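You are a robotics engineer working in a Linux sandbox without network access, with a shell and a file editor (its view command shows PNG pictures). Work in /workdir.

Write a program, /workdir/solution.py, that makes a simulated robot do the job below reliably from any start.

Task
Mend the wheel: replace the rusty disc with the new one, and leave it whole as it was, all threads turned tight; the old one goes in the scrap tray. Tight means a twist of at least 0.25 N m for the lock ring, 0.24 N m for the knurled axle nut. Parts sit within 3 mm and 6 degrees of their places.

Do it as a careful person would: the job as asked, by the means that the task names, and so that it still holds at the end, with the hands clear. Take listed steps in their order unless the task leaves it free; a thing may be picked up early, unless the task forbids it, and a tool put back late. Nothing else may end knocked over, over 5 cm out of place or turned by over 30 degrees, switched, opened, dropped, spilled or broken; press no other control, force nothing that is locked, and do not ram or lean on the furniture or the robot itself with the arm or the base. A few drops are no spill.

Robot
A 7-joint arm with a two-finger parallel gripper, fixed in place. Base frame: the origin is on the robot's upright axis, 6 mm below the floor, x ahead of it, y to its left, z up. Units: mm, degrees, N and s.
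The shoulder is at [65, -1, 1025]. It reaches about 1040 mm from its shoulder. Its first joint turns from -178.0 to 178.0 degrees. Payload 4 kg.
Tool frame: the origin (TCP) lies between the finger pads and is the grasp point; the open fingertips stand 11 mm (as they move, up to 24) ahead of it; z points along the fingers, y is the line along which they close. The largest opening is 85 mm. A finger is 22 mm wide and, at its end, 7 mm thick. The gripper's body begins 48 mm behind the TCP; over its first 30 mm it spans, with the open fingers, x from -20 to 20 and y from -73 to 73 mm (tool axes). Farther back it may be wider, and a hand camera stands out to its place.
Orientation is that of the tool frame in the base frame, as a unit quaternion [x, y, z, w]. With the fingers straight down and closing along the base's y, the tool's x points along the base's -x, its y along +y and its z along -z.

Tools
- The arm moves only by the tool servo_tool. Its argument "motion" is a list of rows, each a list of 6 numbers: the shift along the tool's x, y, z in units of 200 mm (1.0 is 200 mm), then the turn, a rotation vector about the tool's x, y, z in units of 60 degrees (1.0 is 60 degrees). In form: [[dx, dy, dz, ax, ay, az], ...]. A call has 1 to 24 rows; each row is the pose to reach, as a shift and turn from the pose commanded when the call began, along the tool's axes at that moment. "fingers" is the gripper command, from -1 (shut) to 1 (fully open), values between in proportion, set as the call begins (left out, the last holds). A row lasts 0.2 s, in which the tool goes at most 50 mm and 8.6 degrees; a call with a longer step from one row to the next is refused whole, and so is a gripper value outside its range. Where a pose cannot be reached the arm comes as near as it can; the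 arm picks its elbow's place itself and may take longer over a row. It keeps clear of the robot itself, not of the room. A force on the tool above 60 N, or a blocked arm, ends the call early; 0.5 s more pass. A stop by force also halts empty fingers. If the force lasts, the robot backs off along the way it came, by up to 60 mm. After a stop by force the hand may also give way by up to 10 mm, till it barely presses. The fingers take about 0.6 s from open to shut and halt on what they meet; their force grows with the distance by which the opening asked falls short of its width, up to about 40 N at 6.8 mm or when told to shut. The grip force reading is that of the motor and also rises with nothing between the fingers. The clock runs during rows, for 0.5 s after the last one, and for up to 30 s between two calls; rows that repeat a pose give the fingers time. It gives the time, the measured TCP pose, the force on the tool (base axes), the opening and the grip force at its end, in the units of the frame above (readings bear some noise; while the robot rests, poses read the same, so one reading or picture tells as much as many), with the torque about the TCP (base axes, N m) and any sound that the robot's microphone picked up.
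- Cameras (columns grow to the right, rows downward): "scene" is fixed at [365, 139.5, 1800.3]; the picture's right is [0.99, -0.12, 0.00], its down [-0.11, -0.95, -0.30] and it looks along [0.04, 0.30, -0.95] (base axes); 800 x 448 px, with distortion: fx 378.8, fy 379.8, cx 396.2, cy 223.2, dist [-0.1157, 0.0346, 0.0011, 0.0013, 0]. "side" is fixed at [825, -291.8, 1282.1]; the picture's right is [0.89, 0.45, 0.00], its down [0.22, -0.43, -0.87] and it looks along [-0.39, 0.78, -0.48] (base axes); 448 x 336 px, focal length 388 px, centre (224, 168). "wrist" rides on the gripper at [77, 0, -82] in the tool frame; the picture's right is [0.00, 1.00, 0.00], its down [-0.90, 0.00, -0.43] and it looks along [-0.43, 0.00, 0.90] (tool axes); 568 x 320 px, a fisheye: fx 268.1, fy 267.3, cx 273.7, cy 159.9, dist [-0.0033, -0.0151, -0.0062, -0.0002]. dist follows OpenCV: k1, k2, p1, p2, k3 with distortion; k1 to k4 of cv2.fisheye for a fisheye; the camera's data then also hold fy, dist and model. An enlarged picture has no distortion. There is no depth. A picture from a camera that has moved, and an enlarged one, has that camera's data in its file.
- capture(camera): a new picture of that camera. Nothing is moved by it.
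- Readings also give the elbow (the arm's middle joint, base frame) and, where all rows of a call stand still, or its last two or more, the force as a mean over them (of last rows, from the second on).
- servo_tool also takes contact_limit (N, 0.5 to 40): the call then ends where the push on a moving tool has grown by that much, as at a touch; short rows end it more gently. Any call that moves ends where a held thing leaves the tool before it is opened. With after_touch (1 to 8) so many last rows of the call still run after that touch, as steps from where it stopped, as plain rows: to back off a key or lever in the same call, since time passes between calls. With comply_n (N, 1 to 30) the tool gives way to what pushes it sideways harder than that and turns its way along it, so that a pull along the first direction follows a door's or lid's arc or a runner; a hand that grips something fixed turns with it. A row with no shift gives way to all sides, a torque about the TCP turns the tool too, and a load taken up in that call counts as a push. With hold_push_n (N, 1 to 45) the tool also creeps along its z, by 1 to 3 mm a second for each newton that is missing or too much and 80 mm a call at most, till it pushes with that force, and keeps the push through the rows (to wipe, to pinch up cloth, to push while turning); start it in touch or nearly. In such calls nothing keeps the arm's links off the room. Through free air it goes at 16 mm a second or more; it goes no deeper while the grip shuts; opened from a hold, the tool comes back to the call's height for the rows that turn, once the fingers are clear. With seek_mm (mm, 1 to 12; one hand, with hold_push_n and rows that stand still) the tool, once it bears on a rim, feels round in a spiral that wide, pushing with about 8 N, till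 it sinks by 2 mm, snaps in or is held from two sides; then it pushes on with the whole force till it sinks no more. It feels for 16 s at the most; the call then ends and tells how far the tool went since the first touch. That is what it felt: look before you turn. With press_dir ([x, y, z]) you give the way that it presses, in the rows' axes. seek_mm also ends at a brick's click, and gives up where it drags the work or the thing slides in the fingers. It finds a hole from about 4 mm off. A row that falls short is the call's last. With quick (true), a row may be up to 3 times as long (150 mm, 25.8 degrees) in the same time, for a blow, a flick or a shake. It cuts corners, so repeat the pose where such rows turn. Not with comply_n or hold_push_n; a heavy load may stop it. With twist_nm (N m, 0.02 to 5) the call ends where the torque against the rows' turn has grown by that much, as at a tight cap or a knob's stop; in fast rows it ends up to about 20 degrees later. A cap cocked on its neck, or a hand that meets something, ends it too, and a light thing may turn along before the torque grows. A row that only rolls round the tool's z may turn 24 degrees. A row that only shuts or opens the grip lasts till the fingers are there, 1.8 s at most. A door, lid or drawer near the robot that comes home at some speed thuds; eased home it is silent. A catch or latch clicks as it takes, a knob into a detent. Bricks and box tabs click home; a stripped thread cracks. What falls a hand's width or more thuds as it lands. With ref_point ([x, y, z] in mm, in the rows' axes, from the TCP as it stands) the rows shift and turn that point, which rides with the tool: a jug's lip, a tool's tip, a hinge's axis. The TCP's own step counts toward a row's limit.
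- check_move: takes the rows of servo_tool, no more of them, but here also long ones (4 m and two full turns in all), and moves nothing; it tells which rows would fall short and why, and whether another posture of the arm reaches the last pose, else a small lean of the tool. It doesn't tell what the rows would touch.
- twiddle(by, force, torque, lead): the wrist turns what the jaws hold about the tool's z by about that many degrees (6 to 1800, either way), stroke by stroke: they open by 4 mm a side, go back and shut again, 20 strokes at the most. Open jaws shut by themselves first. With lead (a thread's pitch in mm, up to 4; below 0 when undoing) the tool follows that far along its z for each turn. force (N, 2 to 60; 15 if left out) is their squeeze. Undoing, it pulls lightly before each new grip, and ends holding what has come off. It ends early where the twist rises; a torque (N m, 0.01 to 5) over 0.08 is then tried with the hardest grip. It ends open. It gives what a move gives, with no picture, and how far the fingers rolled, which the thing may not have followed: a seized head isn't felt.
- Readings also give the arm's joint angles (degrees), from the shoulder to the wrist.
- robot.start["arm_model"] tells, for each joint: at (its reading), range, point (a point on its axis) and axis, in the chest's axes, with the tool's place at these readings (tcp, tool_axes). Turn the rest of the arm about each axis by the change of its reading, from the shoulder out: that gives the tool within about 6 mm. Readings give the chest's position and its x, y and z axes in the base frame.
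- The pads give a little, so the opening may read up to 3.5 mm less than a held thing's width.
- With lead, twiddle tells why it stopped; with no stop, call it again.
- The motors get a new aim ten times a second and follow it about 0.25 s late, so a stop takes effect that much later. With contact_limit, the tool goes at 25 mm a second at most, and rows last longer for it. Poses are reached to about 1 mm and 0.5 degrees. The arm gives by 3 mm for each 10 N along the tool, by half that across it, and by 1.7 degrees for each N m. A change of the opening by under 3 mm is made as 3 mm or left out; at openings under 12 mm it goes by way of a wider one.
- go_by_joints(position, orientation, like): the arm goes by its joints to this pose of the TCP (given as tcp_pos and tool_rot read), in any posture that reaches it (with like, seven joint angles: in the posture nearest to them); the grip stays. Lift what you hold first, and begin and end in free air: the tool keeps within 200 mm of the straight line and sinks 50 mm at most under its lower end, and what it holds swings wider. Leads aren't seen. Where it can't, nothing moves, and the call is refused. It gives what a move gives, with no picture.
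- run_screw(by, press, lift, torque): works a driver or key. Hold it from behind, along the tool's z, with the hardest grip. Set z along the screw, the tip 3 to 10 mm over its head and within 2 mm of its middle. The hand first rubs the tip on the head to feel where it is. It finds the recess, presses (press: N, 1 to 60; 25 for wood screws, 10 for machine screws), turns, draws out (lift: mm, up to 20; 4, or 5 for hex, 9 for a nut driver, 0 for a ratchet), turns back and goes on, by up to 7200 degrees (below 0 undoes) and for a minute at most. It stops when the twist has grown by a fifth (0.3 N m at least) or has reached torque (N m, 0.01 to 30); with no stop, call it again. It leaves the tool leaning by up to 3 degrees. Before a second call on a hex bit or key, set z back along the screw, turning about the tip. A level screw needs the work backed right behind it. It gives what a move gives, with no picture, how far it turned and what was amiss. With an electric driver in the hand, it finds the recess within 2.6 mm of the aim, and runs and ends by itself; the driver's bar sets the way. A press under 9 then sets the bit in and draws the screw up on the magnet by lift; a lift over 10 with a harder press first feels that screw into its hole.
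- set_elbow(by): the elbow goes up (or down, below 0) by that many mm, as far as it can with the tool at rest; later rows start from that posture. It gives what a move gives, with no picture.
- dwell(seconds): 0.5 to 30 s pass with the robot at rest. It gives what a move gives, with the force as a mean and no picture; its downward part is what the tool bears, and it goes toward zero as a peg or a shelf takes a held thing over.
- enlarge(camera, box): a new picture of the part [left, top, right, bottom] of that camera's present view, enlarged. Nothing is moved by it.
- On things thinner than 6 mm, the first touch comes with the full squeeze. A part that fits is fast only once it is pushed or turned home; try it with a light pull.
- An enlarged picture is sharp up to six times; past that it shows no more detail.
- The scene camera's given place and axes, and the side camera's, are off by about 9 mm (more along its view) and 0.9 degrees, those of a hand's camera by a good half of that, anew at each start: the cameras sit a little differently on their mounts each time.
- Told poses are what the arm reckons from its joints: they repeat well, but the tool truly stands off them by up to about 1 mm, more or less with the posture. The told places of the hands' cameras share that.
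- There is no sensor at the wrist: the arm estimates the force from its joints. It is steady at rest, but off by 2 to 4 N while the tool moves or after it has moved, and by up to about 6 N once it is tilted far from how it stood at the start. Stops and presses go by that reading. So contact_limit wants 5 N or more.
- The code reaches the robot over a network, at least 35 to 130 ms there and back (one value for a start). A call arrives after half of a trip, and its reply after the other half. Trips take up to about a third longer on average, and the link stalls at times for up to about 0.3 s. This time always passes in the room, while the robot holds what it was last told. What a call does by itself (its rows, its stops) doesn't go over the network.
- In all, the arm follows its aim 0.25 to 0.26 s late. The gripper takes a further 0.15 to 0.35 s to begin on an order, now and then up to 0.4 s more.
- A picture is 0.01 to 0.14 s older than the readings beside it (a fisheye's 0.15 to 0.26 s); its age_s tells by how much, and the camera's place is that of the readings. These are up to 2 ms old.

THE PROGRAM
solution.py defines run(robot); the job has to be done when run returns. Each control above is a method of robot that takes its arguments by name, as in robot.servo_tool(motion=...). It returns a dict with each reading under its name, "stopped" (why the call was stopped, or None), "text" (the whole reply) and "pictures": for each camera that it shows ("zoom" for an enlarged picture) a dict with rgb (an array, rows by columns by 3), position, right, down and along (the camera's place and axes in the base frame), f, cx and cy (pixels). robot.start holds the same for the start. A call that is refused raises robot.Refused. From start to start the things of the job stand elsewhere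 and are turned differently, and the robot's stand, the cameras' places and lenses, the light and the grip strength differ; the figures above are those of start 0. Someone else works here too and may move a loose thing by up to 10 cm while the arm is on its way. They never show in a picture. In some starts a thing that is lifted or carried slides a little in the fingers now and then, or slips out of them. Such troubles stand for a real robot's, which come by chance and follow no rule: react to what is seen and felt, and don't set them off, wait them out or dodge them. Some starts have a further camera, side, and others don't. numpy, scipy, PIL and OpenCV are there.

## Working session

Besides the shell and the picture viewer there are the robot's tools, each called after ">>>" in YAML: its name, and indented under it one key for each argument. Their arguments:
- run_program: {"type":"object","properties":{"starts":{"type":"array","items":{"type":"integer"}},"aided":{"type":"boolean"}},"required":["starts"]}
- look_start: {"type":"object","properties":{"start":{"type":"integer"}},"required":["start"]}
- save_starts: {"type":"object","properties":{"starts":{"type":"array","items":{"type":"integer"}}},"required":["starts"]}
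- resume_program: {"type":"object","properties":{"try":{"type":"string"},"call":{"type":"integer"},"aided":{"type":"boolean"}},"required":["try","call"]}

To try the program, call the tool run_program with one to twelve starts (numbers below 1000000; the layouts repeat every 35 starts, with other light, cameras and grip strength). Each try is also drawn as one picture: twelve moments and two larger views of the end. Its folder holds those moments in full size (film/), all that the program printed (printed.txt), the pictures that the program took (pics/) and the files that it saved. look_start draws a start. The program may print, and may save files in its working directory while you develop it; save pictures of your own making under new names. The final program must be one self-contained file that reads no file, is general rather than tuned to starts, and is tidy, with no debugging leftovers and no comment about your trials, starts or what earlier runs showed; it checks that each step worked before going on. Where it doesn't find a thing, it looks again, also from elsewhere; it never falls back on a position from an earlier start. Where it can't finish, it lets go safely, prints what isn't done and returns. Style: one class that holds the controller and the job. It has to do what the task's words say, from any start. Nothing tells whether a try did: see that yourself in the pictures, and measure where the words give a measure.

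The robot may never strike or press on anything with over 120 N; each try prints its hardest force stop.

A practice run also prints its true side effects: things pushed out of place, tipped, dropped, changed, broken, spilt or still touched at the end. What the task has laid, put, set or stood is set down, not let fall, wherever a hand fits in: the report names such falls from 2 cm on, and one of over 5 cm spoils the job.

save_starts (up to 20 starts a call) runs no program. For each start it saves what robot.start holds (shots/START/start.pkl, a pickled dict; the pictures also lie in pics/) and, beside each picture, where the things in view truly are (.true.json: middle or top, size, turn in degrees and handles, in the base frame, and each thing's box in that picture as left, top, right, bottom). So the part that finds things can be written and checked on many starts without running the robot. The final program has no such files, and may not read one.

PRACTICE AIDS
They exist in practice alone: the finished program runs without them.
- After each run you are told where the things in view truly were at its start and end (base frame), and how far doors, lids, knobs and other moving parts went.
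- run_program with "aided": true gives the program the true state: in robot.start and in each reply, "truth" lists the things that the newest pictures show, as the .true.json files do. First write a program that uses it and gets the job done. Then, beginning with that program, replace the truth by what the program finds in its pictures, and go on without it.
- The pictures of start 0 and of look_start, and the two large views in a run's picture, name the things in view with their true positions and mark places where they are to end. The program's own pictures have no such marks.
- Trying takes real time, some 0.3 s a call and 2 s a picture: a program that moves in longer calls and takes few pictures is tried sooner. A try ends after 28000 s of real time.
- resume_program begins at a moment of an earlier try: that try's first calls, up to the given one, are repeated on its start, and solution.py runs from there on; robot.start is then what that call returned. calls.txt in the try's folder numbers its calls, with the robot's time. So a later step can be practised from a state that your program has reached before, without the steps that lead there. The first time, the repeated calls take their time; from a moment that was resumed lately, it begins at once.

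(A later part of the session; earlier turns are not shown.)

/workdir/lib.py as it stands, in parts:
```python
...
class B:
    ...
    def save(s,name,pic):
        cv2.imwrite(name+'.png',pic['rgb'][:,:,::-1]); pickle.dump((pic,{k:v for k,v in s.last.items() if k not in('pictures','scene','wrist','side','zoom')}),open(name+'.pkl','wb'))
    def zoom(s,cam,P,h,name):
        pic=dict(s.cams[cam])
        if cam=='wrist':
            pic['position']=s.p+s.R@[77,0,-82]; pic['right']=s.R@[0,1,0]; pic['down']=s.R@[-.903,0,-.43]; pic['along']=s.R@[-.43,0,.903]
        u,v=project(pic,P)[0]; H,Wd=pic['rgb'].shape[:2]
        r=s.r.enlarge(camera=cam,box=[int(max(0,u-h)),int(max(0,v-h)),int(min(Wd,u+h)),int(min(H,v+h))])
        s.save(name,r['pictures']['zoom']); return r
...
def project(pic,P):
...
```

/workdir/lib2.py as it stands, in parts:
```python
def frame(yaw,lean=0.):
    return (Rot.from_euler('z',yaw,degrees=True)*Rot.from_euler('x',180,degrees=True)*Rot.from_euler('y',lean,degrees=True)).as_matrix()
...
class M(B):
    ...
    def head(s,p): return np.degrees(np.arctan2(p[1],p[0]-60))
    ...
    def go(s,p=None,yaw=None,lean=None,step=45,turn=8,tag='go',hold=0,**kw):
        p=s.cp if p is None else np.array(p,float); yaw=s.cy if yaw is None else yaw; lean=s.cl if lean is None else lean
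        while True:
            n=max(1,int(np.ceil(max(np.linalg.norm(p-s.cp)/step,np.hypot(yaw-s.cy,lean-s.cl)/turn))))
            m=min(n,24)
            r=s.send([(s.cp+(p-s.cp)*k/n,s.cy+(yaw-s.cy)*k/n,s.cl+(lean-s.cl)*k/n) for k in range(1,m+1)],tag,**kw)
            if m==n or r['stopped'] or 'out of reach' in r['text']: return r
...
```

View /workdir/pics/a.png

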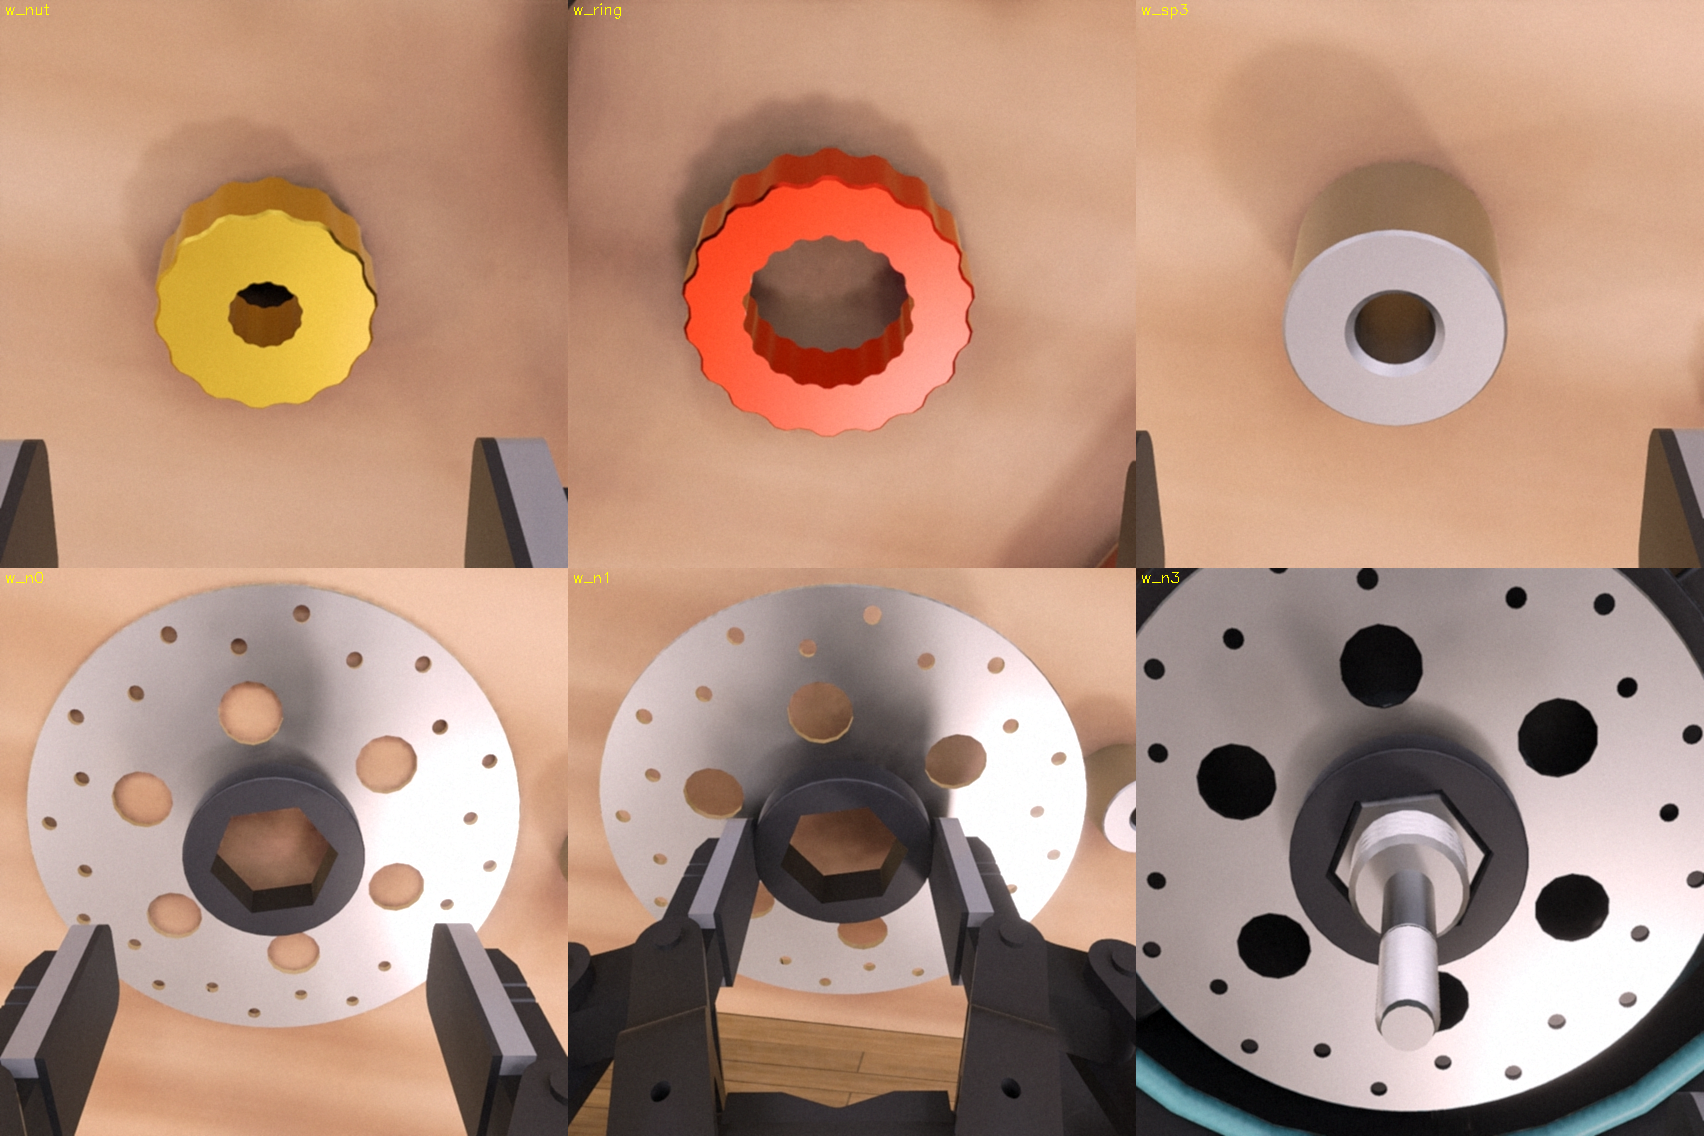

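```bash
cd /workdir; cat > body.py <<'E'
def run(robot):
    b=M(robot)
    W=np.array([436.6,534.7]); z0=746; N=np.array([261,804.])
    at=lambda z,xy=W:[xy[0],xy[1],z0+z]
    h=b.head(W)
    def views(name,P,zc,zs,hh,yaws=(110,0,-110),full=False):
        h=b.head(P); k=0
        for y in yaws:
            for z,off in zs:
                R=frame(h+y)
                b.go(np.array(at(z,P))+R@[off[0],off[1],0],h+y,0,hold=1)
                b.zoom('wrist',at(zc,P),hh,f'{name}{k}'); k+=1
        if full: b.save(name+'_full',robot.capture(camera='wrist')['pictures']['wrist'])
    if robot.start.get('time',300)<1:
        b.go(at(240),h+110)
        views('stack',W,80,[(215,(-30,0)),(175,(-10,25))],110,full=True)
        b.go(at(190),h,fingers=-1)
        b.go(at(172),h)
        b.go(at(160),h,step=2,contact_limit=6)
        b.go(at(172),h)
        b.go(at(160),h,step=1,contact_limit=8)
        b.go(at(190),h)
        b.go(at(190,[240,600]),h)
        b.go(at(32,[240,600]),h)
        b.go(at(15,[240,600]),h,step=1.5,contact_limit=8)
        b.go(at(100,[240,600]),h)
    else:
        b.go(fingers=1)
        views('hub',W,80,[(175,(0,0))],60)
        views('hubw',W,60,[(230,(-40,0))],150,full=True)
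        for n,P,zc in (('nut',[239,600],8),('sp',[200,660],14),('ring',[538,360],8)):
            b.go(at(200,P),b.head(P))
            views(n,P,zc,[(60,(0,0))],60,(60,-30,-120) if n=='ring' else (120,30,-60))
            b.go(at(200,P),b.head(P))
        views('tray',[640,230],5,[(200,(-50,0))],150,(0,60),full=True)
E
cat lib.py lib2.py body.py > solution.py
```

```text
(no output)
```

>>> run_program:
  starts: [0]

```text
start 0: the program ran to its end; ended at 34 s after 26 calls; force stops 0; side effects: none; picture: runs/012_start0/film.png
truly, at the start (base frame, mm): rear scooter wheel middle [436.0, 535.0, 818.0], turned -58.0 degrees; new disc middle [261.0, 804.0, 752.0], turned 123.0 degrees; axle spacer middle [436.0, 535.0, 851.0], turned -58.0 degrees; lock ring middle [436.0, 535.0, 832.0], turned 171.0 degrees; knurled axle nut middle [436.0, 535.0, 870.0], turned 46.0 degrees; rusty disc middle [436.0, 535.0, 819.0], turned -58.0 degrees; scrap tray top [640.0, 230.0, 750.0], turned -67.0 degrees
truly, at the end (base frame, mm): rear scooter wheel middle [436.0, 535.0, 818.0], turned -58.0 degrees; new disc middle [261.0, 804.0, 752.0], turned 123.0 degrees; axle spacer middle [436.0, 535.0, 851.0], turned -58.0 degrees; lock ring middle [436.0, 535.0, 832.0], turned 171.0 degrees; knurled axle nut middle [436.0, 535.0, 870.0], turned 46.0 degrees; rusty disc middle [436.0, 535.0, 819.0], turned -58.0 degrees; scrap tray top [640.0, 230.0, 750.0], turned -67.0 degrees
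0.9, 0.0, -0.8] T [0.12, 0.18, -0.01] g 85.3 0.2 stop None
go t 14.4 p [419.8, 559.0, 961.1] yaw -55.2 tilt 0.1 -0.1 j7 -101.2 F [0.1, -0.2, -2.1] T [0.0, 0.05, -0.03] g 85.3 0.1 stop None
go t 15.7 p [410.4, 527.8, 921.1] yaw -55.0 tilt 0.0 -0.0 j7 -93.6 F [-0.1, -0.9, -1.4] T [0.2, 0.14, -0.01] g 85.3 0.1 stop None
go t 19.3 p [437.0, 534.6, 935.6] yaw 54.7 tilt -0.2 -0.2 j7 8.1 F [-0.4, 0.5, -0.5] T [-0.07, 0.03, -0.08] g 0.0 29.1 stop None
go t 20.3 p [436.4, 534.1, 918.5] yaw 54.6 tilt -0.0 -0.2 j7 8.4 F [-0.2, 1.5, -2.9] T [-0.25, 0.16, -0.1] g 0.0 28.9 stop None
go t 22.0 p [436.1, 533.7, 913.4] yaw 54.6 tilt -0.2 -0.4 j7 8.5 F [1.1, 0.4, -2.6] T [-0.09, 0.46, -0.05] g 0.0 29.0 stop stopped in row 6: the force on the tool changed by as much as was asked; the commanded pose now lies on the row's line, as far along as the tool got
      | stopped in row 6: the force on the tool changed by as much as was asked; the commanded pose now lies on the row's line, as far along as the tool got
go t 22.8 p [436.9, 534.9, 917.4] yaw 54.5 tilt -0.2 -0.2 j7 8.3 F [1.6, 0.5, -0.7] T [0.0, 0.45, -0.09] g 0.0 28.9 stop None
go t 25.8 p [436.5, 534.3, 913.2] yaw 54.5 tilt -0.1 -0.1 j7 8.4 F [0.9, -0.4, -1.0] T [0.1, 0.28, -0.04] g 0.0 28.8 stop stopped in row 12: the force on the tool changed by as much as was asked; the commanded pose now lies on the row's line, as far along as the tool got
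      | stopped in row 12: the force on the tool changed by as much as was asked; the commanded pose now lies on the row's line, as far along as the tool got
go t 26.7 p [436.4, 534.2, 936.3] yaw 54.6 tilt 0.0 0.0 j7 7.8 F [0.3, 0.1, -1.8] T [0.04, 0.19, -0.09] g 0.0 29.2 stop None
go t 28.3 p [239.7, 599.6, 936.2] yaw 54.9 tilt 0.2 -0.2 j7 -8.9 F [0.2, 0.7, -1.2] T [-0.11, -0.02, -0.14] g 0.0 28.7 stop None
go t 29.7 p [240.2, 600.7, 778.4] yaw 54.9 tilt -0.1 0.1 j7 -5.6 F [0.5, -0.8, -1.3] T [0.19, 0.19, 0.02] g 0.0 28.7 stop None
go t 32.5 p [240.2, 599.6, 770.4] yaw 54.9 tilt -0.1 -0.1 j7 -5.5 F [0.5, -0.2, -0.1] T [-0.01, 0.1, 0.06] g 0.0 28.6 stop stopped in row 11: the force on the tool changed by as much as was asked; the commanded pose now lies on the row's line, as far along as the tool got
      | stopped in row 11: the force on the tool changed by as much as was asked; the commanded pose now lies on the row's line, as far along as the tool got
go t 34.2 p [239.6, 599.8, 845.1] yaw 54.9 tilt 0.0 0.0 j7 -7.3 F [0.1, -1.3, -1.3] T [0.31, 0.13, -0.02] g 0.0 28.9 stop None
```

>>> resume_program:
  try: "runs/007_start0"
  call: 159

```text
start 0: the program ran to its end; ended at 351 s after 46 calls; force stops 0; side effects: none; picture: runs/013_start0/film.png
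truly, at the start (base frame, mm): rear scooter wheel middle [436.0, 535.0, 818.0], turned -58.0 degrees; new disc middle [261.0, 804.0, 752.0], turned 123.0 degrees; axle spacer middle [436.0, 535.0, 851.0], turned -58.0 degrees; lock ring middle [436.0, 535.0, 832.0], turned 171.0 degrees; knurled axle nut middle [436.0, 535.0, 870.0], turned 46.0 degrees; rusty disc middle [436.0, 535.0, 819.0], turned -58.0 degrees; scrap tray top [640.0, 230.0, 750.0], turned -67.0 degrees
truly, at the end (base frame, mm): rear scooter wheel middle [436.0, 535.0, 818.0], turned -58.0 degrees; new disc middle [261.0, 804.0, 752.0], turned 123.0 degrees; axle spacer middle [200.0, 660.0, 758.0], turned -59.0 degrees; lock ring middle [539.0, 359.0, 752.0], turned -125.0 degrees; knurled axle nut middle [239.0, 600.0, 753.0], turned -75.0 degrees; rusty disc middle [638.0, 230.0, 756.0], turned -87.0 degrees; scrap tray top [640.0, 230.0, 750.0], turned -67.0 degrees; scrap tray middle [640.0, 230.0, 760.0], turned -67.0 degrees
0.08, -0.16, -0.03] g 84.8 0.1 stop None
go t 295.8 p [414.6, 501.3, 976.9] yaw 54.7 tilt -0.1 0.1 j7 16.9 F [0.0, -0.1, -2.2] T [0.07, 0.14, 0.04] g 84.8 0.0 stop None
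go t 299.5 p [414.4, 567.2, 976.4] yaw -55.1 tilt -0.1 -0.1 j7 -101.2 F [0.1, 0.7, -1.5] T [-0.12, 0.09, -0.02] g 84.8 0.0 stop None
go t 303.8 p [239.8, 600.3, 946.9] yaw 73.4 tilt 0.1 -0.2 j7 16.1 F [2.8, 0.2, -1.3] T [0.12, 0.51, -0.07] g 84.8 0.1 stop None
go t 307.6 p [239.6, 600.3, 806.1] yaw -166.4 tilt -0.3 -0.2 j7 128.5 F [1.3, 0.0, -1.8] T [0.07, 0.3, 0.12] g 84.8 0.1 stop None
go t 311.0 p [239.5, 600.1, 806.6] yaw 103.4 tilt -0.2 0.1 j7 49.2 F [-0.3, 0.6, -0.6] T [-0.06, 0.08, -0.09] g 84.8 0.1 stop None
go t 314.1 p [239.9, 600.1, 806.6] yaw 13.2 tilt 0.1 0.2 j7 -33.2 F [-0.7, -1.9, -0.1] T [0.29, -0.07, 0.0] g 84.8 0.0 stop None
go t 316.4 p [240.1, 599.6, 946.1] yaw 73.2 tilt 0.2 0.3 j7 17.1 F [0.4, 0.3, -0.7] T [-0.03, 0.17, -0.07] g 84.8 0.1 stop None
go t 317.7 p [200.9, 659.3, 945.6] yaw 78.0 tilt 0.1 -0.2 j7 10.2 F [-0.2, 0.4, -1.6] T [-0.07, 0.03, -0.05] g 84.8 0.1 stop None
go t 321.5 p [200.7, 660.2, 806.7] yaw -162.1 tilt 0.2 0.0 j7 129.4 F [0.4, 0.4, -1.2] T [0.01, 0.16, 0.05] g 84.8 0.1 stop None
go t 324.6 p [200.5, 659.6, 806.0] yaw 108.1 tilt -0.2 -0.0 j7 45.2 F [-0.1, 0.6, -1.3] T [-0.05, 0.1, -0.02] g 84.8 0.0 stop None
go t 327.7 p [200.7, 660.1, 806.4] yaw 17.9 tilt -0.0 0.1 j7 -40.4 F [-0.8, -0.7, 0.3] T [0.13, -0.01, -0.01] g 84.8 0.1 stop None
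go t 330.1 p [201.3, 660.1, 946.2] yaw 77.9 tilt 0.1 -0.2 j7 10.8 F [0.0, 0.1, -1.8] T [0.04, 0.04, -0.08] g 84.8 0.1 stop None
go t 333.6 p [538.2, 361.3, 946.9] yaw 37.1 tilt -0.1 0.1 j7 23.1 F [-0.4, 0.2, -1.4] T [0.03, -0.04, -0.04] g 84.8 0.1 stop None
go t 336.6 p [539.2, 360.6, 807.0] yaw 96.9 tilt 0.2 -0.1 j7 82.2 F [-1.3, 1.2, -1.8] T [-0.22, -0.04, 0.03] g 84.8 0.1 stop None
go t 339.7 p [539.4, 360.1, 807.3] yaw 6.9 tilt 0.0 -0.1 j7 0.8 F [-0.9, 0.1, -1.4] T [0.02, 0.05, -0.02] g 84.8 0.1 stop None
go t 343.0 p [538.9, 360.1, 807.5] yaw -83.0 tilt -0.0 0.2 j7 -83.8 F [0.8, 1.2, 0.0] T [-0.08, 0.27, -0.08] g 84.8 0.1 stop None
go t 346.7 p [538.6, 360.4, 946.7] yaw 37.1 tilt 0.1 0.0 j7 23.2 F [0.0, 0.7, -2.4] T [-0.01, 0.12, -0.17] g 84.8 0.1 stop None
go t 348.1 p [594.2, 211.6, 946.7] yaw 21.6 tilt 0.0 0.4 j7 26.0 F [-0.1, -0.1, -1.1] T [0.02, 0.15, -0.03] g 84.8 0.0 stop None
go t 350.6 p [633.8, 180.2, 947.0] yaw 81.6 tilt -0.1 0.1 j7 82.8 F [0.5, 0.9, -0.3] T [-0.22, 0.18, -0.07] g 84.8 0.0 stop None
```

```bash
cd /workdir; cat > t1.py <<'E'
from lib import *
def load(n): return pickle.load(open(n+'.pkl','rb'))
def ortho(pic,c,z,half,res):
    g=np.arange(-half,half,res); X,Y=np.meshgrid(c[0]+g,c[1]+g[::-1])
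    uv=project(pic,np.column_stack([X.ravel(),Y.ravel(),np.full(X.size,z)])).astype(np.float32).reshape(*X.shape,2)
    return cv2.remap(pic['rgb'],uv[...,0],uv[...,1],cv2.INTER_LINEAR)
if __name__=='__main__':
    a=[ortho(load('runs/009_start0/w_n0')[0],[121,719],748.5,80,.25),ortho(load('runs/012_start0/stack3')[0],[436,535],815.5,80,.25)]
    b=[cv2.resize(load(n)[0]['rgb'],(640,640)) for n in ('runs/012_start0/stack0','runs/013_start0/hubw1')]
    cv2.imwrite('pics/a.png',np.vstack([np.hstack(a),np.hstack(b)])[:,:,::-1])
E
python3 t1.py
```

```text
(no output)
```

View /workdir/pics/a.png

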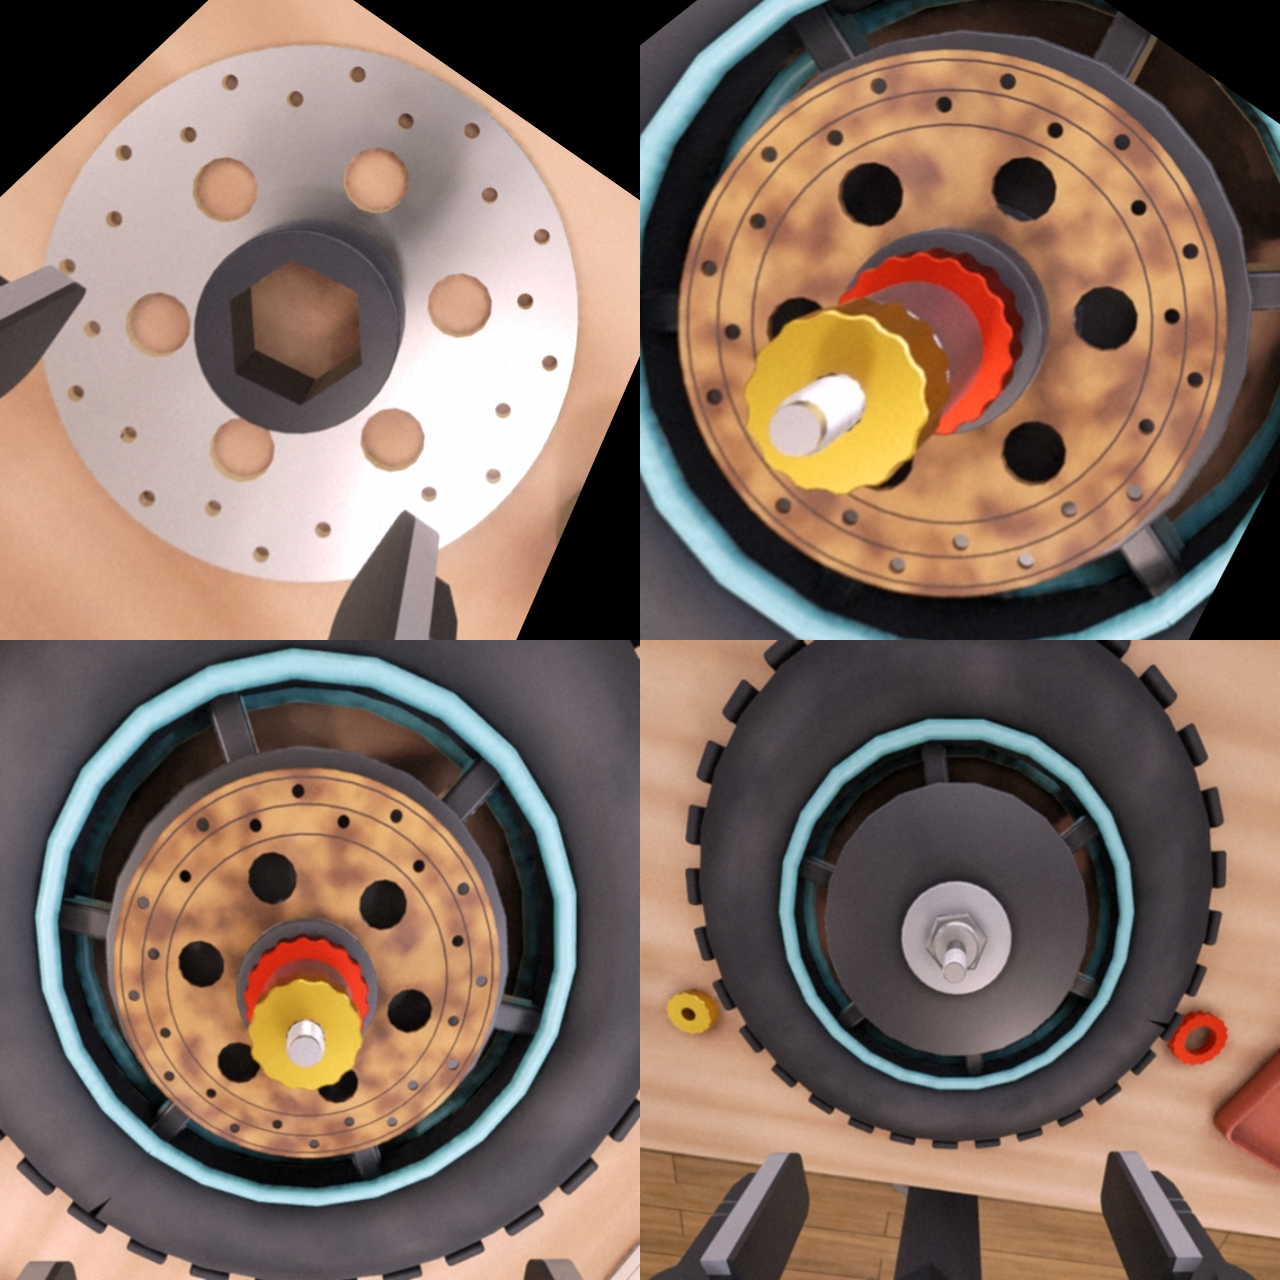

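```bash
cd /workdir; cat > fit0.py <<'E'
import numpy as np, cv2, pickle
from scipy.spatial.transform import Rotation as Rot
def rv(w): return cv2.Rodrigues(np.radians(np.asarray(w,float)))[0]
def load(n):
    pic,r=pickle.load(open(n+'.pkl','rb'))
    v=dict(pic); v['R']=np.column_stack([pic['right'],pic['down'],pic['along']]); v['t']=np.array(pic['position'])
    v['img']=cv2.GaussianBlur(np.sqrt(pic['rgb'].astype(np.float32)+8)*20,(0,0),0.8)
    v['tool']=(Rot.from_quat(r['tool_rot']).as_matrix(),np.array(r['tcp_pos'])); v['w']=r['grip_width']; v['name']=n
    return v
def cam(v,c): return v['R']@rv(c[3:]), v['t']+v['R']@c[:3]
def proj(v,c,P):
    R,t=cam(v,c); Q=(P-t)@R
    return Q[:,:2]/Q[:,2:]*v['f']+[v['cx'],v['cy']]
def circle(r,z,n,at=(0,0),fl=0,amp=0):
    a=np.arange(n)*2*np.pi/n; f=lambda a:np.column_stack([at[0]+r*(1+amp*np.cos(fl*a))*np.cos(a),at[1]+r*(1+amp*np.cos(fl*a))*np.sin(a),np.full(n,z)])
    return f(a),f(a+.01)-f(a-.01)
def hexa(af,z,n=8):
    P=[];T=[]
    for k in range(6):
        u=np.array([np.cos(k*np.pi/3),np.sin(k*np.pi/3),0]); t=np.array([-u[1],u[0],0])
        for s in np.linspace(-.22,.22,n): P.append(u*af/2+t*s*af+[0,0,z]); T.append(t)
    return np.array(P),np.array(T)
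def hidden(P,eye,solids,m=.35):
    D=eye-P; out=np.zeros(len(P),bool)
    a=(D[:,:2]**2).sum(1)+1e-9; b=(D[:,:2]*P[:,:2]).sum(1); c=(P[:,:2]**2).sum(1)
    for ri,ro,lo,hi in solids:
        ta,tb=(lo+m-P[:,2])/D[:,2],(hi-m-P[:,2])/D[:,2]
        t0,t1=np.maximum(np.minimum(ta,tb),0),np.minimum(np.maximum(ta,tb),1)
        f=lambda t:a*t*t+2*b*t+c
        out|=(t1>t0)&(f(np.clip(-b/a,t0,t1))<(ro-m)**2)&(np.maximum(f(t0),f(t1))>(ri+m)**2)
    return out
def ahead(w): return 11+57.15*(np.sqrt(1-(w/114.3-0.094)**2)-0.759)
def behind_fingers(v,P,eye):
    R,p=v['tool']; Q=(P-p)@R; D=(eye-p)@R-Q; h=v['w']/2; tip=ahead(v['w']); out=np.zeros(len(P),bool)
    boxes=[((-22,-45,-110),(22,45,-46))]
    for s in (1,-1):
        for x,y0,y1,z0,z1 in ((12,h-1,h+9,tip-39,tip+1),(9,h+5,h+17,tip-45,tip),(21,h,h+40,tip-90,tip-37)):
            boxes.append(((-x,min(s*y0,s*y1),z0),(x,max(s*y0,s*y1),z1)))
    for lo,hi in boxes:
        ta,tb=(lo-Q)/D,(hi-Q)/D
        out|=np.minimum(np.maximum(ta,tb).min(1),1)>np.maximum(np.minimum(ta,tb).max(1),0)
    return out
def peaks(v,uv,n,L):
    s=np.arange(-L-1,L+2,1.,dtype=np.float32); t=np.column_stack([-n[:,1],n[:,0]]); acc=0
    for k in (-1.,0,1.):
        g=((uv+k*t)[:,None,:]+s[None,:,None]*n[:,None,:]).astype(np.float32)
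        acc=acc+cv2.remap(v['img'],g[...,0],g[...,1],cv2.INTER_LINEAR,borderMode=cv2.BORDER_REPLICATE)
    g=np.linalg.norm(acc[:,2:]-acc[:,:-2],axis=2)/6
    l,m,r=g[:,:-2],g[:,1:-1],g[:,2:]
    pos=s[2:-2]+.5*(l-r)/np.minimum(l-2*m+r,-1e-6)
    return pos,np.where((m>=l)&(m>r)&(m>2.0),m,0)
def fit(obs,x0,sig,stages=(3,2,1,.6,.4,.3),verbose=False):
    # obs: list of (view, fn) ; fn(x)-> (cam corr, R,t, P,T, solids)
    x=np.array(x0,float); x0=x.copy(); sig=np.array(sig,float)
    for Lmm in stages:
        M=[]
        for v,fn in obs:
            c,R,t,P,T,sol=fn(x); Rc,tc=cam(v,c); Pw=P@R.T+t
            uv=proj(v,c,Pw); d=proj(v,c,Pw+.05*(T/np.linalg.norm(T,axis=1)[:,None])@R.T)-uv
            n=np.column_stack([d[:,1],-d[:,0]])/np.linalg.norm(d,axis=1)[:,None]
            H,W=v['img'].shape[:2]
            ok=~hidden(P,(tc-t)@R,sol)&~behind_fingers(v,Pw,tc)&(uv>3).all(1)&(uv<[W-4,H-4]).all(1)
            ppm=v['f']/np.linalg.norm(tc-Pw.mean(0)); L=max(3,int(Lmm*ppm)+2)
            pos,g=peaks(v,uv,n,L)
            sc=np.minimum(g,25)**.7*np.exp(-.5*(pos/(.6*L))**2)*(g>0); k=sc.argmax(1); i=np.arange(len(k))
            good=ok&(sc[i,k]>0)
            M.append((good,uv+n*pos[i,k][:,None],n,np.minimum(g[i,k],12)/12,L,ok,uv))
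        def res(x):
            out=[]
            for (v,fn),(good,q,n,w,L,ok,_) in zip(obs,M):
                c,R,t,P,T,sol=fn(x); out.append(((proj(v,c,P[good]@R.T+t)-q[good])*n[good]).sum(1))
            return np.concatenate(out)
        w0=np.concatenate([m[3][m[0]] for m in M]); sc=np.concatenate([np.full(m[0].sum(),max(.5,m[4]/6)) for m in M])
        r=res(x); J=np.column_stack([(res(x+np.eye(len(x))[j]*.01)-r)/.01 for j in range(len(x))]); dx=np.zeros(len(x))
        for it in range(8):
            e=r+J@dx; w=w0/(1+(e/(sc*(3 if it<2 else 1)))**2)
            A=J.T@(J*w[:,None])+np.diag(1/sig**2); dx=dx-np.linalg.solve(A,J.T@(w*e)+(x+dx-x0)/sig**2)
        x=x+dx
    e=res(x)
    if verbose: print('n',len(e),'of',sum(m[5].sum() for m in M),'med',np.median(np.abs(e)).round(3),'in1',(np.abs(e)<1).mean().round(2))
    return x,M,np.sqrt(np.diag(np.linalg.inv(A)))
def draw(obs,x,M,name='pics/a.png',cols=3):
    ims=[]
    for (v,fn),m in zip(obs,M):
        c,R,t,P,T,sol=fn(x); uv=proj(v,c,P@R.T+t); im=v['rgb'][:,:,::-1].copy()
        e=np.abs(((uv-m[1])*m[2]).sum(1))
        for q,ok,g,ee in zip(uv,m[5],m[0],e):
            if ok: cv2.circle(im,tuple((q*16).astype(int)),16,(0,255,0) if g and ee<1 else (255,0,255),-1,cv2.LINE_AA,4)
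        ims.append(cv2.resize(im,(568,568)))
    while len(ims)%cols: ims.append(ims[0]*0)
    cv2.imwrite(name,np.vstack([np.hstack(ims[i:i+cols]) for i in range(0,len(ims),cols)]))
def cat(*cs): return np.vstack([c[0] for c in cs]),np.vstack([c[1] for c in cs])
def pol(r,a): return r*np.cos(np.radians(a)),r*np.sin(np.radians(a))
E
cat > t2.py <<'E'
from fit0 import *
np.set_printoptions(precision=2,suppress=True,linewidth=200)
V=[load(f'runs/012_start0/stack{k}') for k in range(6)]
def disc(d):
    rb,hb,r1,r2,hs,ro,zt,rboss=d
    cs=[circle(hb,zt,20,pol(rb,60*k)) for k in range(6)]+[circle(hs,zt,6,pol(r2 if k%2 else r1,15*k)) for k in range(24)]+[circle(ro,zt,90),circle(rboss,12,48)]
    return cs
def fn(x):
    cs=disc(x[12:20])+[circle(x[20],x[21],24)]
    return (x[:6],rv([x[10],x[11],0])@rv([0,0,x[9]]),x[6:9],*cat(*cs),[(0,25,0,12),(0,21,12,25),(0,16.5,25,65),(0,5.4,60,76)])
x0=[0,0,0,0,0,0, 436,535,813,-58,0,0, 38,7.9,54,61,2,67.5,2,24.5,4,76]
sig=[5,5,5,1,1,1, 5,5,.001,3,.3,.3]+[.001]*10
obs=[(v,fn) for v in V]
x,M,s=fit(obs,x0,sig,(8,6,5,4,3,2,1,.6),True); print(x)
sig[12:]=[1]*10; sig[-1]=.001
x,M,s=fit(obs,x,sig,(1,1,.6,.4,.3,.3),True); print(x); print(s)
np.save('x_stack.npy',x)
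draw(obs,x,M)
E
python3 t2.py
```

```text
n 2128 of 2319 med 0.938 in1 0.53
[ -0.41   2.32   1.63   1.21   0.62   1.59 437.31 534.56 813.   -59.19   0.25   0.06  38.     7.9   54.    61.     2.    67.5    2.    24.5    4.    76.  ]
n 2304 of 2331 med 0.42 in1 0.8
[  1.66  -1.35  -6.96   0.02   0.4    0.72 437.43 534.6  813.   -58.42   0.03  -0.16  39.26   8.07  56.39  63.94   1.91  70.42   1.56  25.02   4.48  76.  ]
[0.17 0.16 0.24 0.05 0.05 0.06 0.02 0.01 0.   0.07 0.03 0.03 0.05 0.02 0.06 0.07 0.02 0.07 0.14 0.04 0.04 0.  ]
```

View /workdir/pics/a.png

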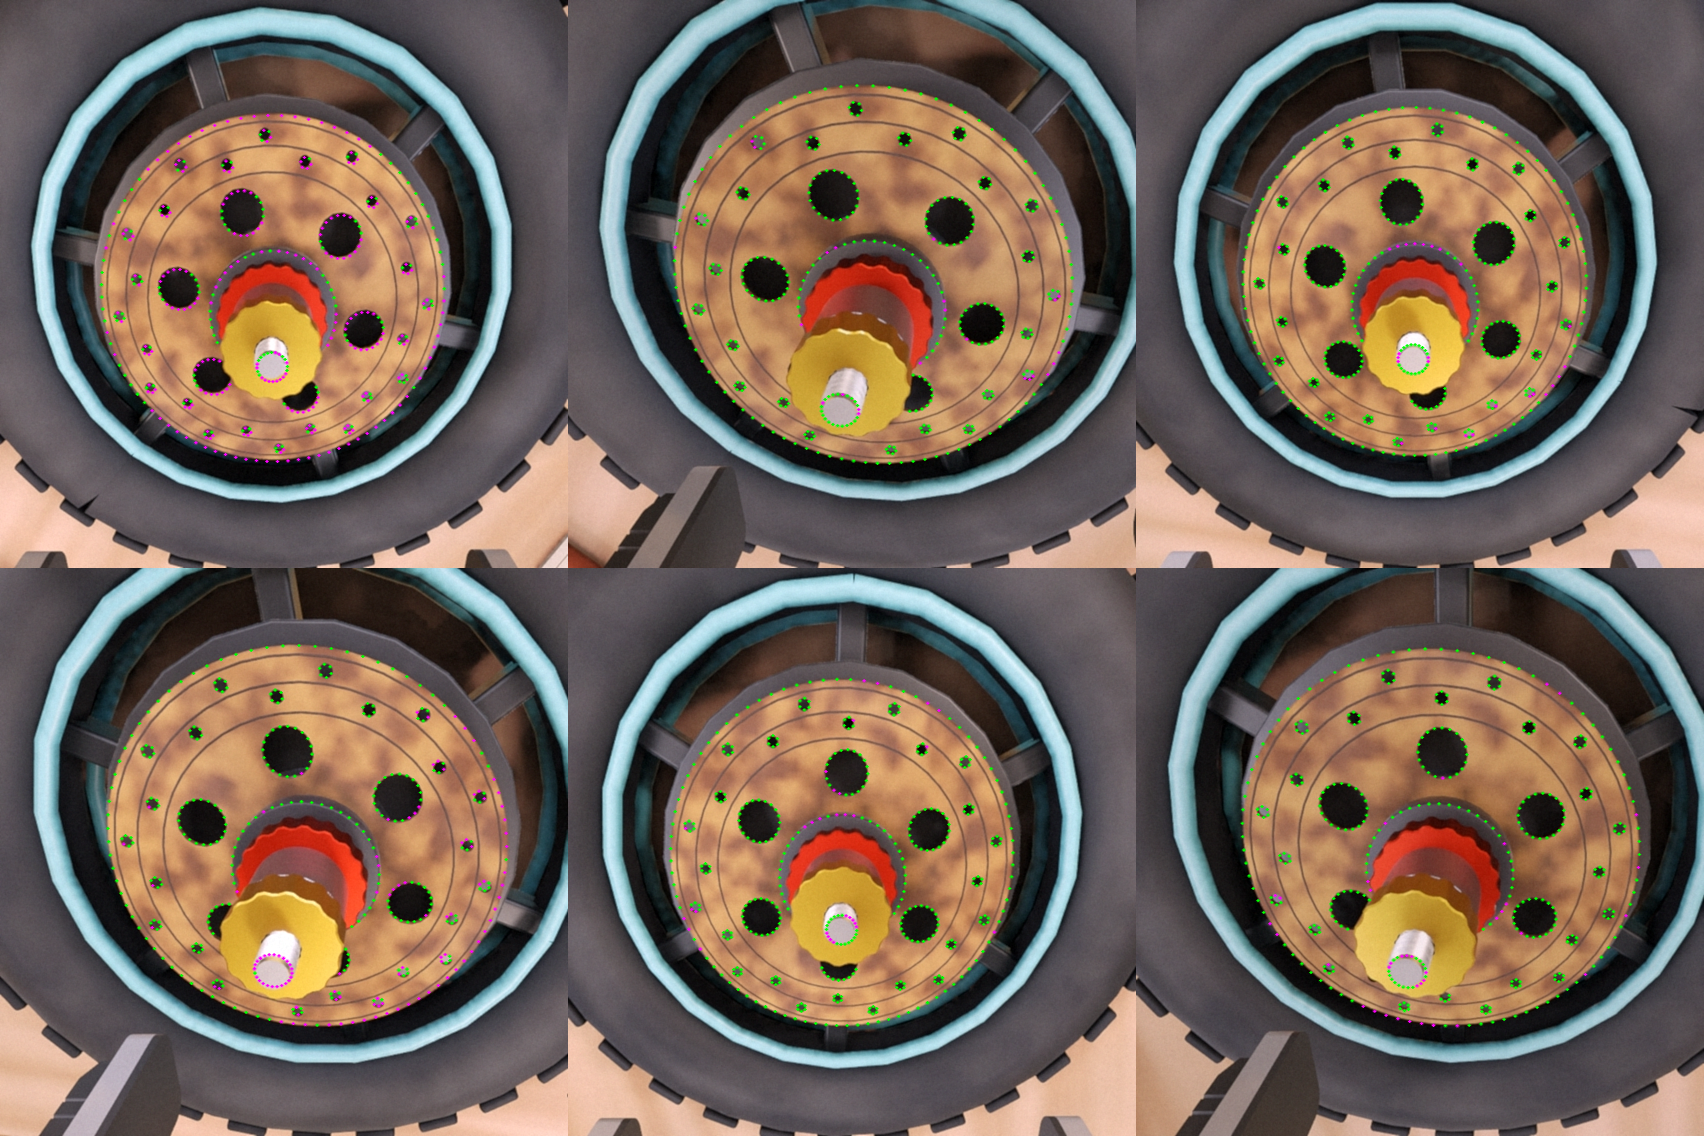

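```bash
cd /workdir; cat > t3.py <<'E'
from fit0 import *
np.set_printoptions(precision=2,suppress=True,linewidth=200)
V=[load(f'runs/012_start0/stack{k}') for k in range(6)]
def mk(k):
  def fn(x):
    rb,hb,r1,r2,hs,ro,zt,rboss,rtip,ztip=x[12:22]
    cs=[circle(hb,zt,20,pol(rb,60*k)) for k in range(6)]+[circle(hs,zt,6,pol(r2 if k%2 else r1,15*k)) for k in range(24)]+[circle(ro,zt,90),circle(rboss,12,48),circle(rtip,ztip,24)]
    d=x[22+6*k:28+6*k]
    return (x[:6]+d,rv([x[10],x[11],0])@rv([0,0,x[9]]),x[6:9],*cat(*cs),[(0,25,0,12),(0,22,12,25),(0,17,25,65),(0,5.4,60,76)])
  return fn
x0=list(np.load('x_stack.npy'))+[0]*36; x0[17]=70; x0[18]=2;x0[20]=4.2
sig=[5,5,5,1,1,1, 5,5,.001,3,.3,.3]+[1,1,1,1,1,.001,.001,1,1,1]+[.25,.25,.25,.03,.03,.03]*6
obs=[(v,mk(k)) for k,v in enumerate(V)]
x,M,s=fit(obs,x0,sig,(2,1,1,.6,.4,.3,.3),True); print(x[:22]); print(s[:22]); print(x[22:].reshape(-1,6))
np.save('x_cal.npy',x[:6])
for k,v in enumerate(V):
    R,t=cam(v,x[:6]); Rt,p=v['tool']; print(Rt.T@(t-p), v['f'],v['cx'],v['cy'],v['age_s'])
E
python3 t3.py
```

```text
n 2292 of 2307 med 0.17 in1 0.96
[  2.34  -1.34  -5.98  -0.01   0.15   1.   437.4  534.61 813.   -58.77  -0.01  -0.17  39.03   8.03  56.08  63.59   1.91  70.     2.    24.88   4.47  75.98]
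[0.43 0.23 0.13 0.05 0.16 0.34 0.11 0.11 0.   0.37 0.03 0.03 0.03 0.02 0.03 0.03 0.01 0.   0.   0.03 0.03 0.16]
[[ 0.26  0.4  -0.2  -0.02  0.01  0.  ]
 [-0.08  0.08 -0.05  0.    0.   -0.01]
 [-0.11 -0.25  0.14  0.02 -0.02  0.02]
 [-0.3  -0.22  0.76  0.   -0.   -0.01]
 [ 0.17 -0.26 -0.13  0.01  0.    0.02]
 [ 0.06  0.25 -0.52 -0.01  0.   -0.01]]
[ 80.73   2.51 -85.83] 560.4 279.9 438.0 0.162
[ 80.3   2.9 -85.9] 569.7 384.6 351.7 0.159
[ 80.11   2.66 -85.86] 560.4 288.9 438.2 0.175
[ 80.17   2.88 -86.23] 568.6 387.4 351.8 0.163
[ 80.35   2.54 -85.89] 560.7 286.0 436.8 0.159
[ 79.89   2.74 -85.73] 568.1 390.0 348.9 0.187
```

```bash
cd /workdir; cat > t4.py <<'E'
from fit0 import *
import sys
np.set_printoptions(precision=2,suppress=True,linewidth=200)
C=np.load('x_cal.npy')
def run(names,P,fl,d0,model,yaws):
    V=[load(n) for n in names]; nd=len(d0)
    def mk(k):
        def fn(x):
            d=x[4+nd+3*k:7+nd+3*k]; cs,sol=model(x[4:4+nd])
            return (C+np.r_[d,0,0,0],rv([0,0,x[3]]),x[:3],*cat(*cs),sol)
        return fn
    obs=[(v,mk(k)) for k,v in enumerate(V)]; best=None
    for y in yaws:
        x0=[*P,746,y]+list(d0)+[0]*3*len(V)
        sig=[3,3,.001,5]+[.001]*nd+[.2]*3*len(V)
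        x,M,s=fit(obs,x0,sig,(3,2,1,.6))
        q=sum((m[0]&(np.abs(((m[6]-m[1])*m[2]).sum(1))<1.5)).sum() for m in M)
        if best is None or q>best[0]: best=(q,x)
    sig[4:4+nd]=[.3]*nd
    x,M,s=fit(obs,best[1],sig,(.6,.4,.3,.2,.2,.15),True); print(x[:4],x[4:4+nd]*10,s[4:4+nd]*10,x[4+nd:])
    return obs,x,M
def fluted(fl):
    def model(d):
        ro,amp,ri,h,ch,hb=d
        return [circle(ro,h-ch,fl*8,fl=fl,amp=amp/ro),circle(ro-ch,h,fl*8,fl=fl,amp=amp/ro),circle(ri,h,fl*6,fl=fl,amp=amp/ro),circle(ro,hb,fl*8,fl=fl,amp=amp/ro),circle(ri,0,fl*4,fl=fl,amp=amp/ro)],[(ri,ro-amp,0,h)]
    return model
def spacer(d):
    ro,ri,h,ch,ci,hb=d
    return [circle(ro,h-ch,80),circle(ro-ch,h,80),circle(ri+ci,h,50),circle(ri,h-ci,50),circle(ro,hb,80)],[(ri+.5,ro-.2,0,h-.3)]
D='runs/013_start0/'
out=[]
for k,a in enumerate([([D+f'nut{k}' for k in range(3)],[239.5,600],14,[15.6,.4,5.4,13,.4,.4],fluted(14),range(0,26,5)),
   ([D+f'ring{k}' for k in range(3)],[539.5,359],18,[20.5,.5,12.2,12,.4,.4],fluted(18),range(0,20,4)),
   ([D+f'sp{k}' for k in range(3)],[200,660],0,[15,5.6,24,.5,1.2,.5],spacer,[0])]):
    obs,x,M=run(*a); draw(obs,x,M,f'pics/b{k}.png'); out.append(cv2.imread(f'pics/b{k}.png'))
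cv2.imwrite('pics/a.png',cv2.resize(np.vstack(out),None,fx=.9,fy=.9))
E
python3 t4.py
```

```text
n 1138 of 1157 med 0.245 in1 0.91
[239.84 599.71 746.    23.57] [157.43   4.04  51.99 122.6    5.07  -3.05] [0.15 0.09 0.1  0.53 0.12 0.71] [ 0.03 -0.89 -0.47 -0.06 -0.8   0.22  0.66 -1.04 -0.29]
n 1481 of 1515 med 0.363 in1 0.89
[539.17 358.48 746.    11.65] [206.45   5.34 121.31 111.21   4.73  -4.65] [0.18 0.08 0.12 0.45 0.12 0.64] [-0.39 -1.8  -0.76  0.12 -1.16  0.2   0.57 -2.   -0.06]
n 870 of 906 med 0.14 in1 0.88
[200.44 659.73 746.     0.17] [150.17  54.1  241.9    5.29  12.37   2.45] [0.2  0.12 1.48 0.12 0.14 1.75] [-0.21 -0.84  0.01  0.   -0.77 -0.18  0.56 -0.68 -0.33]
```

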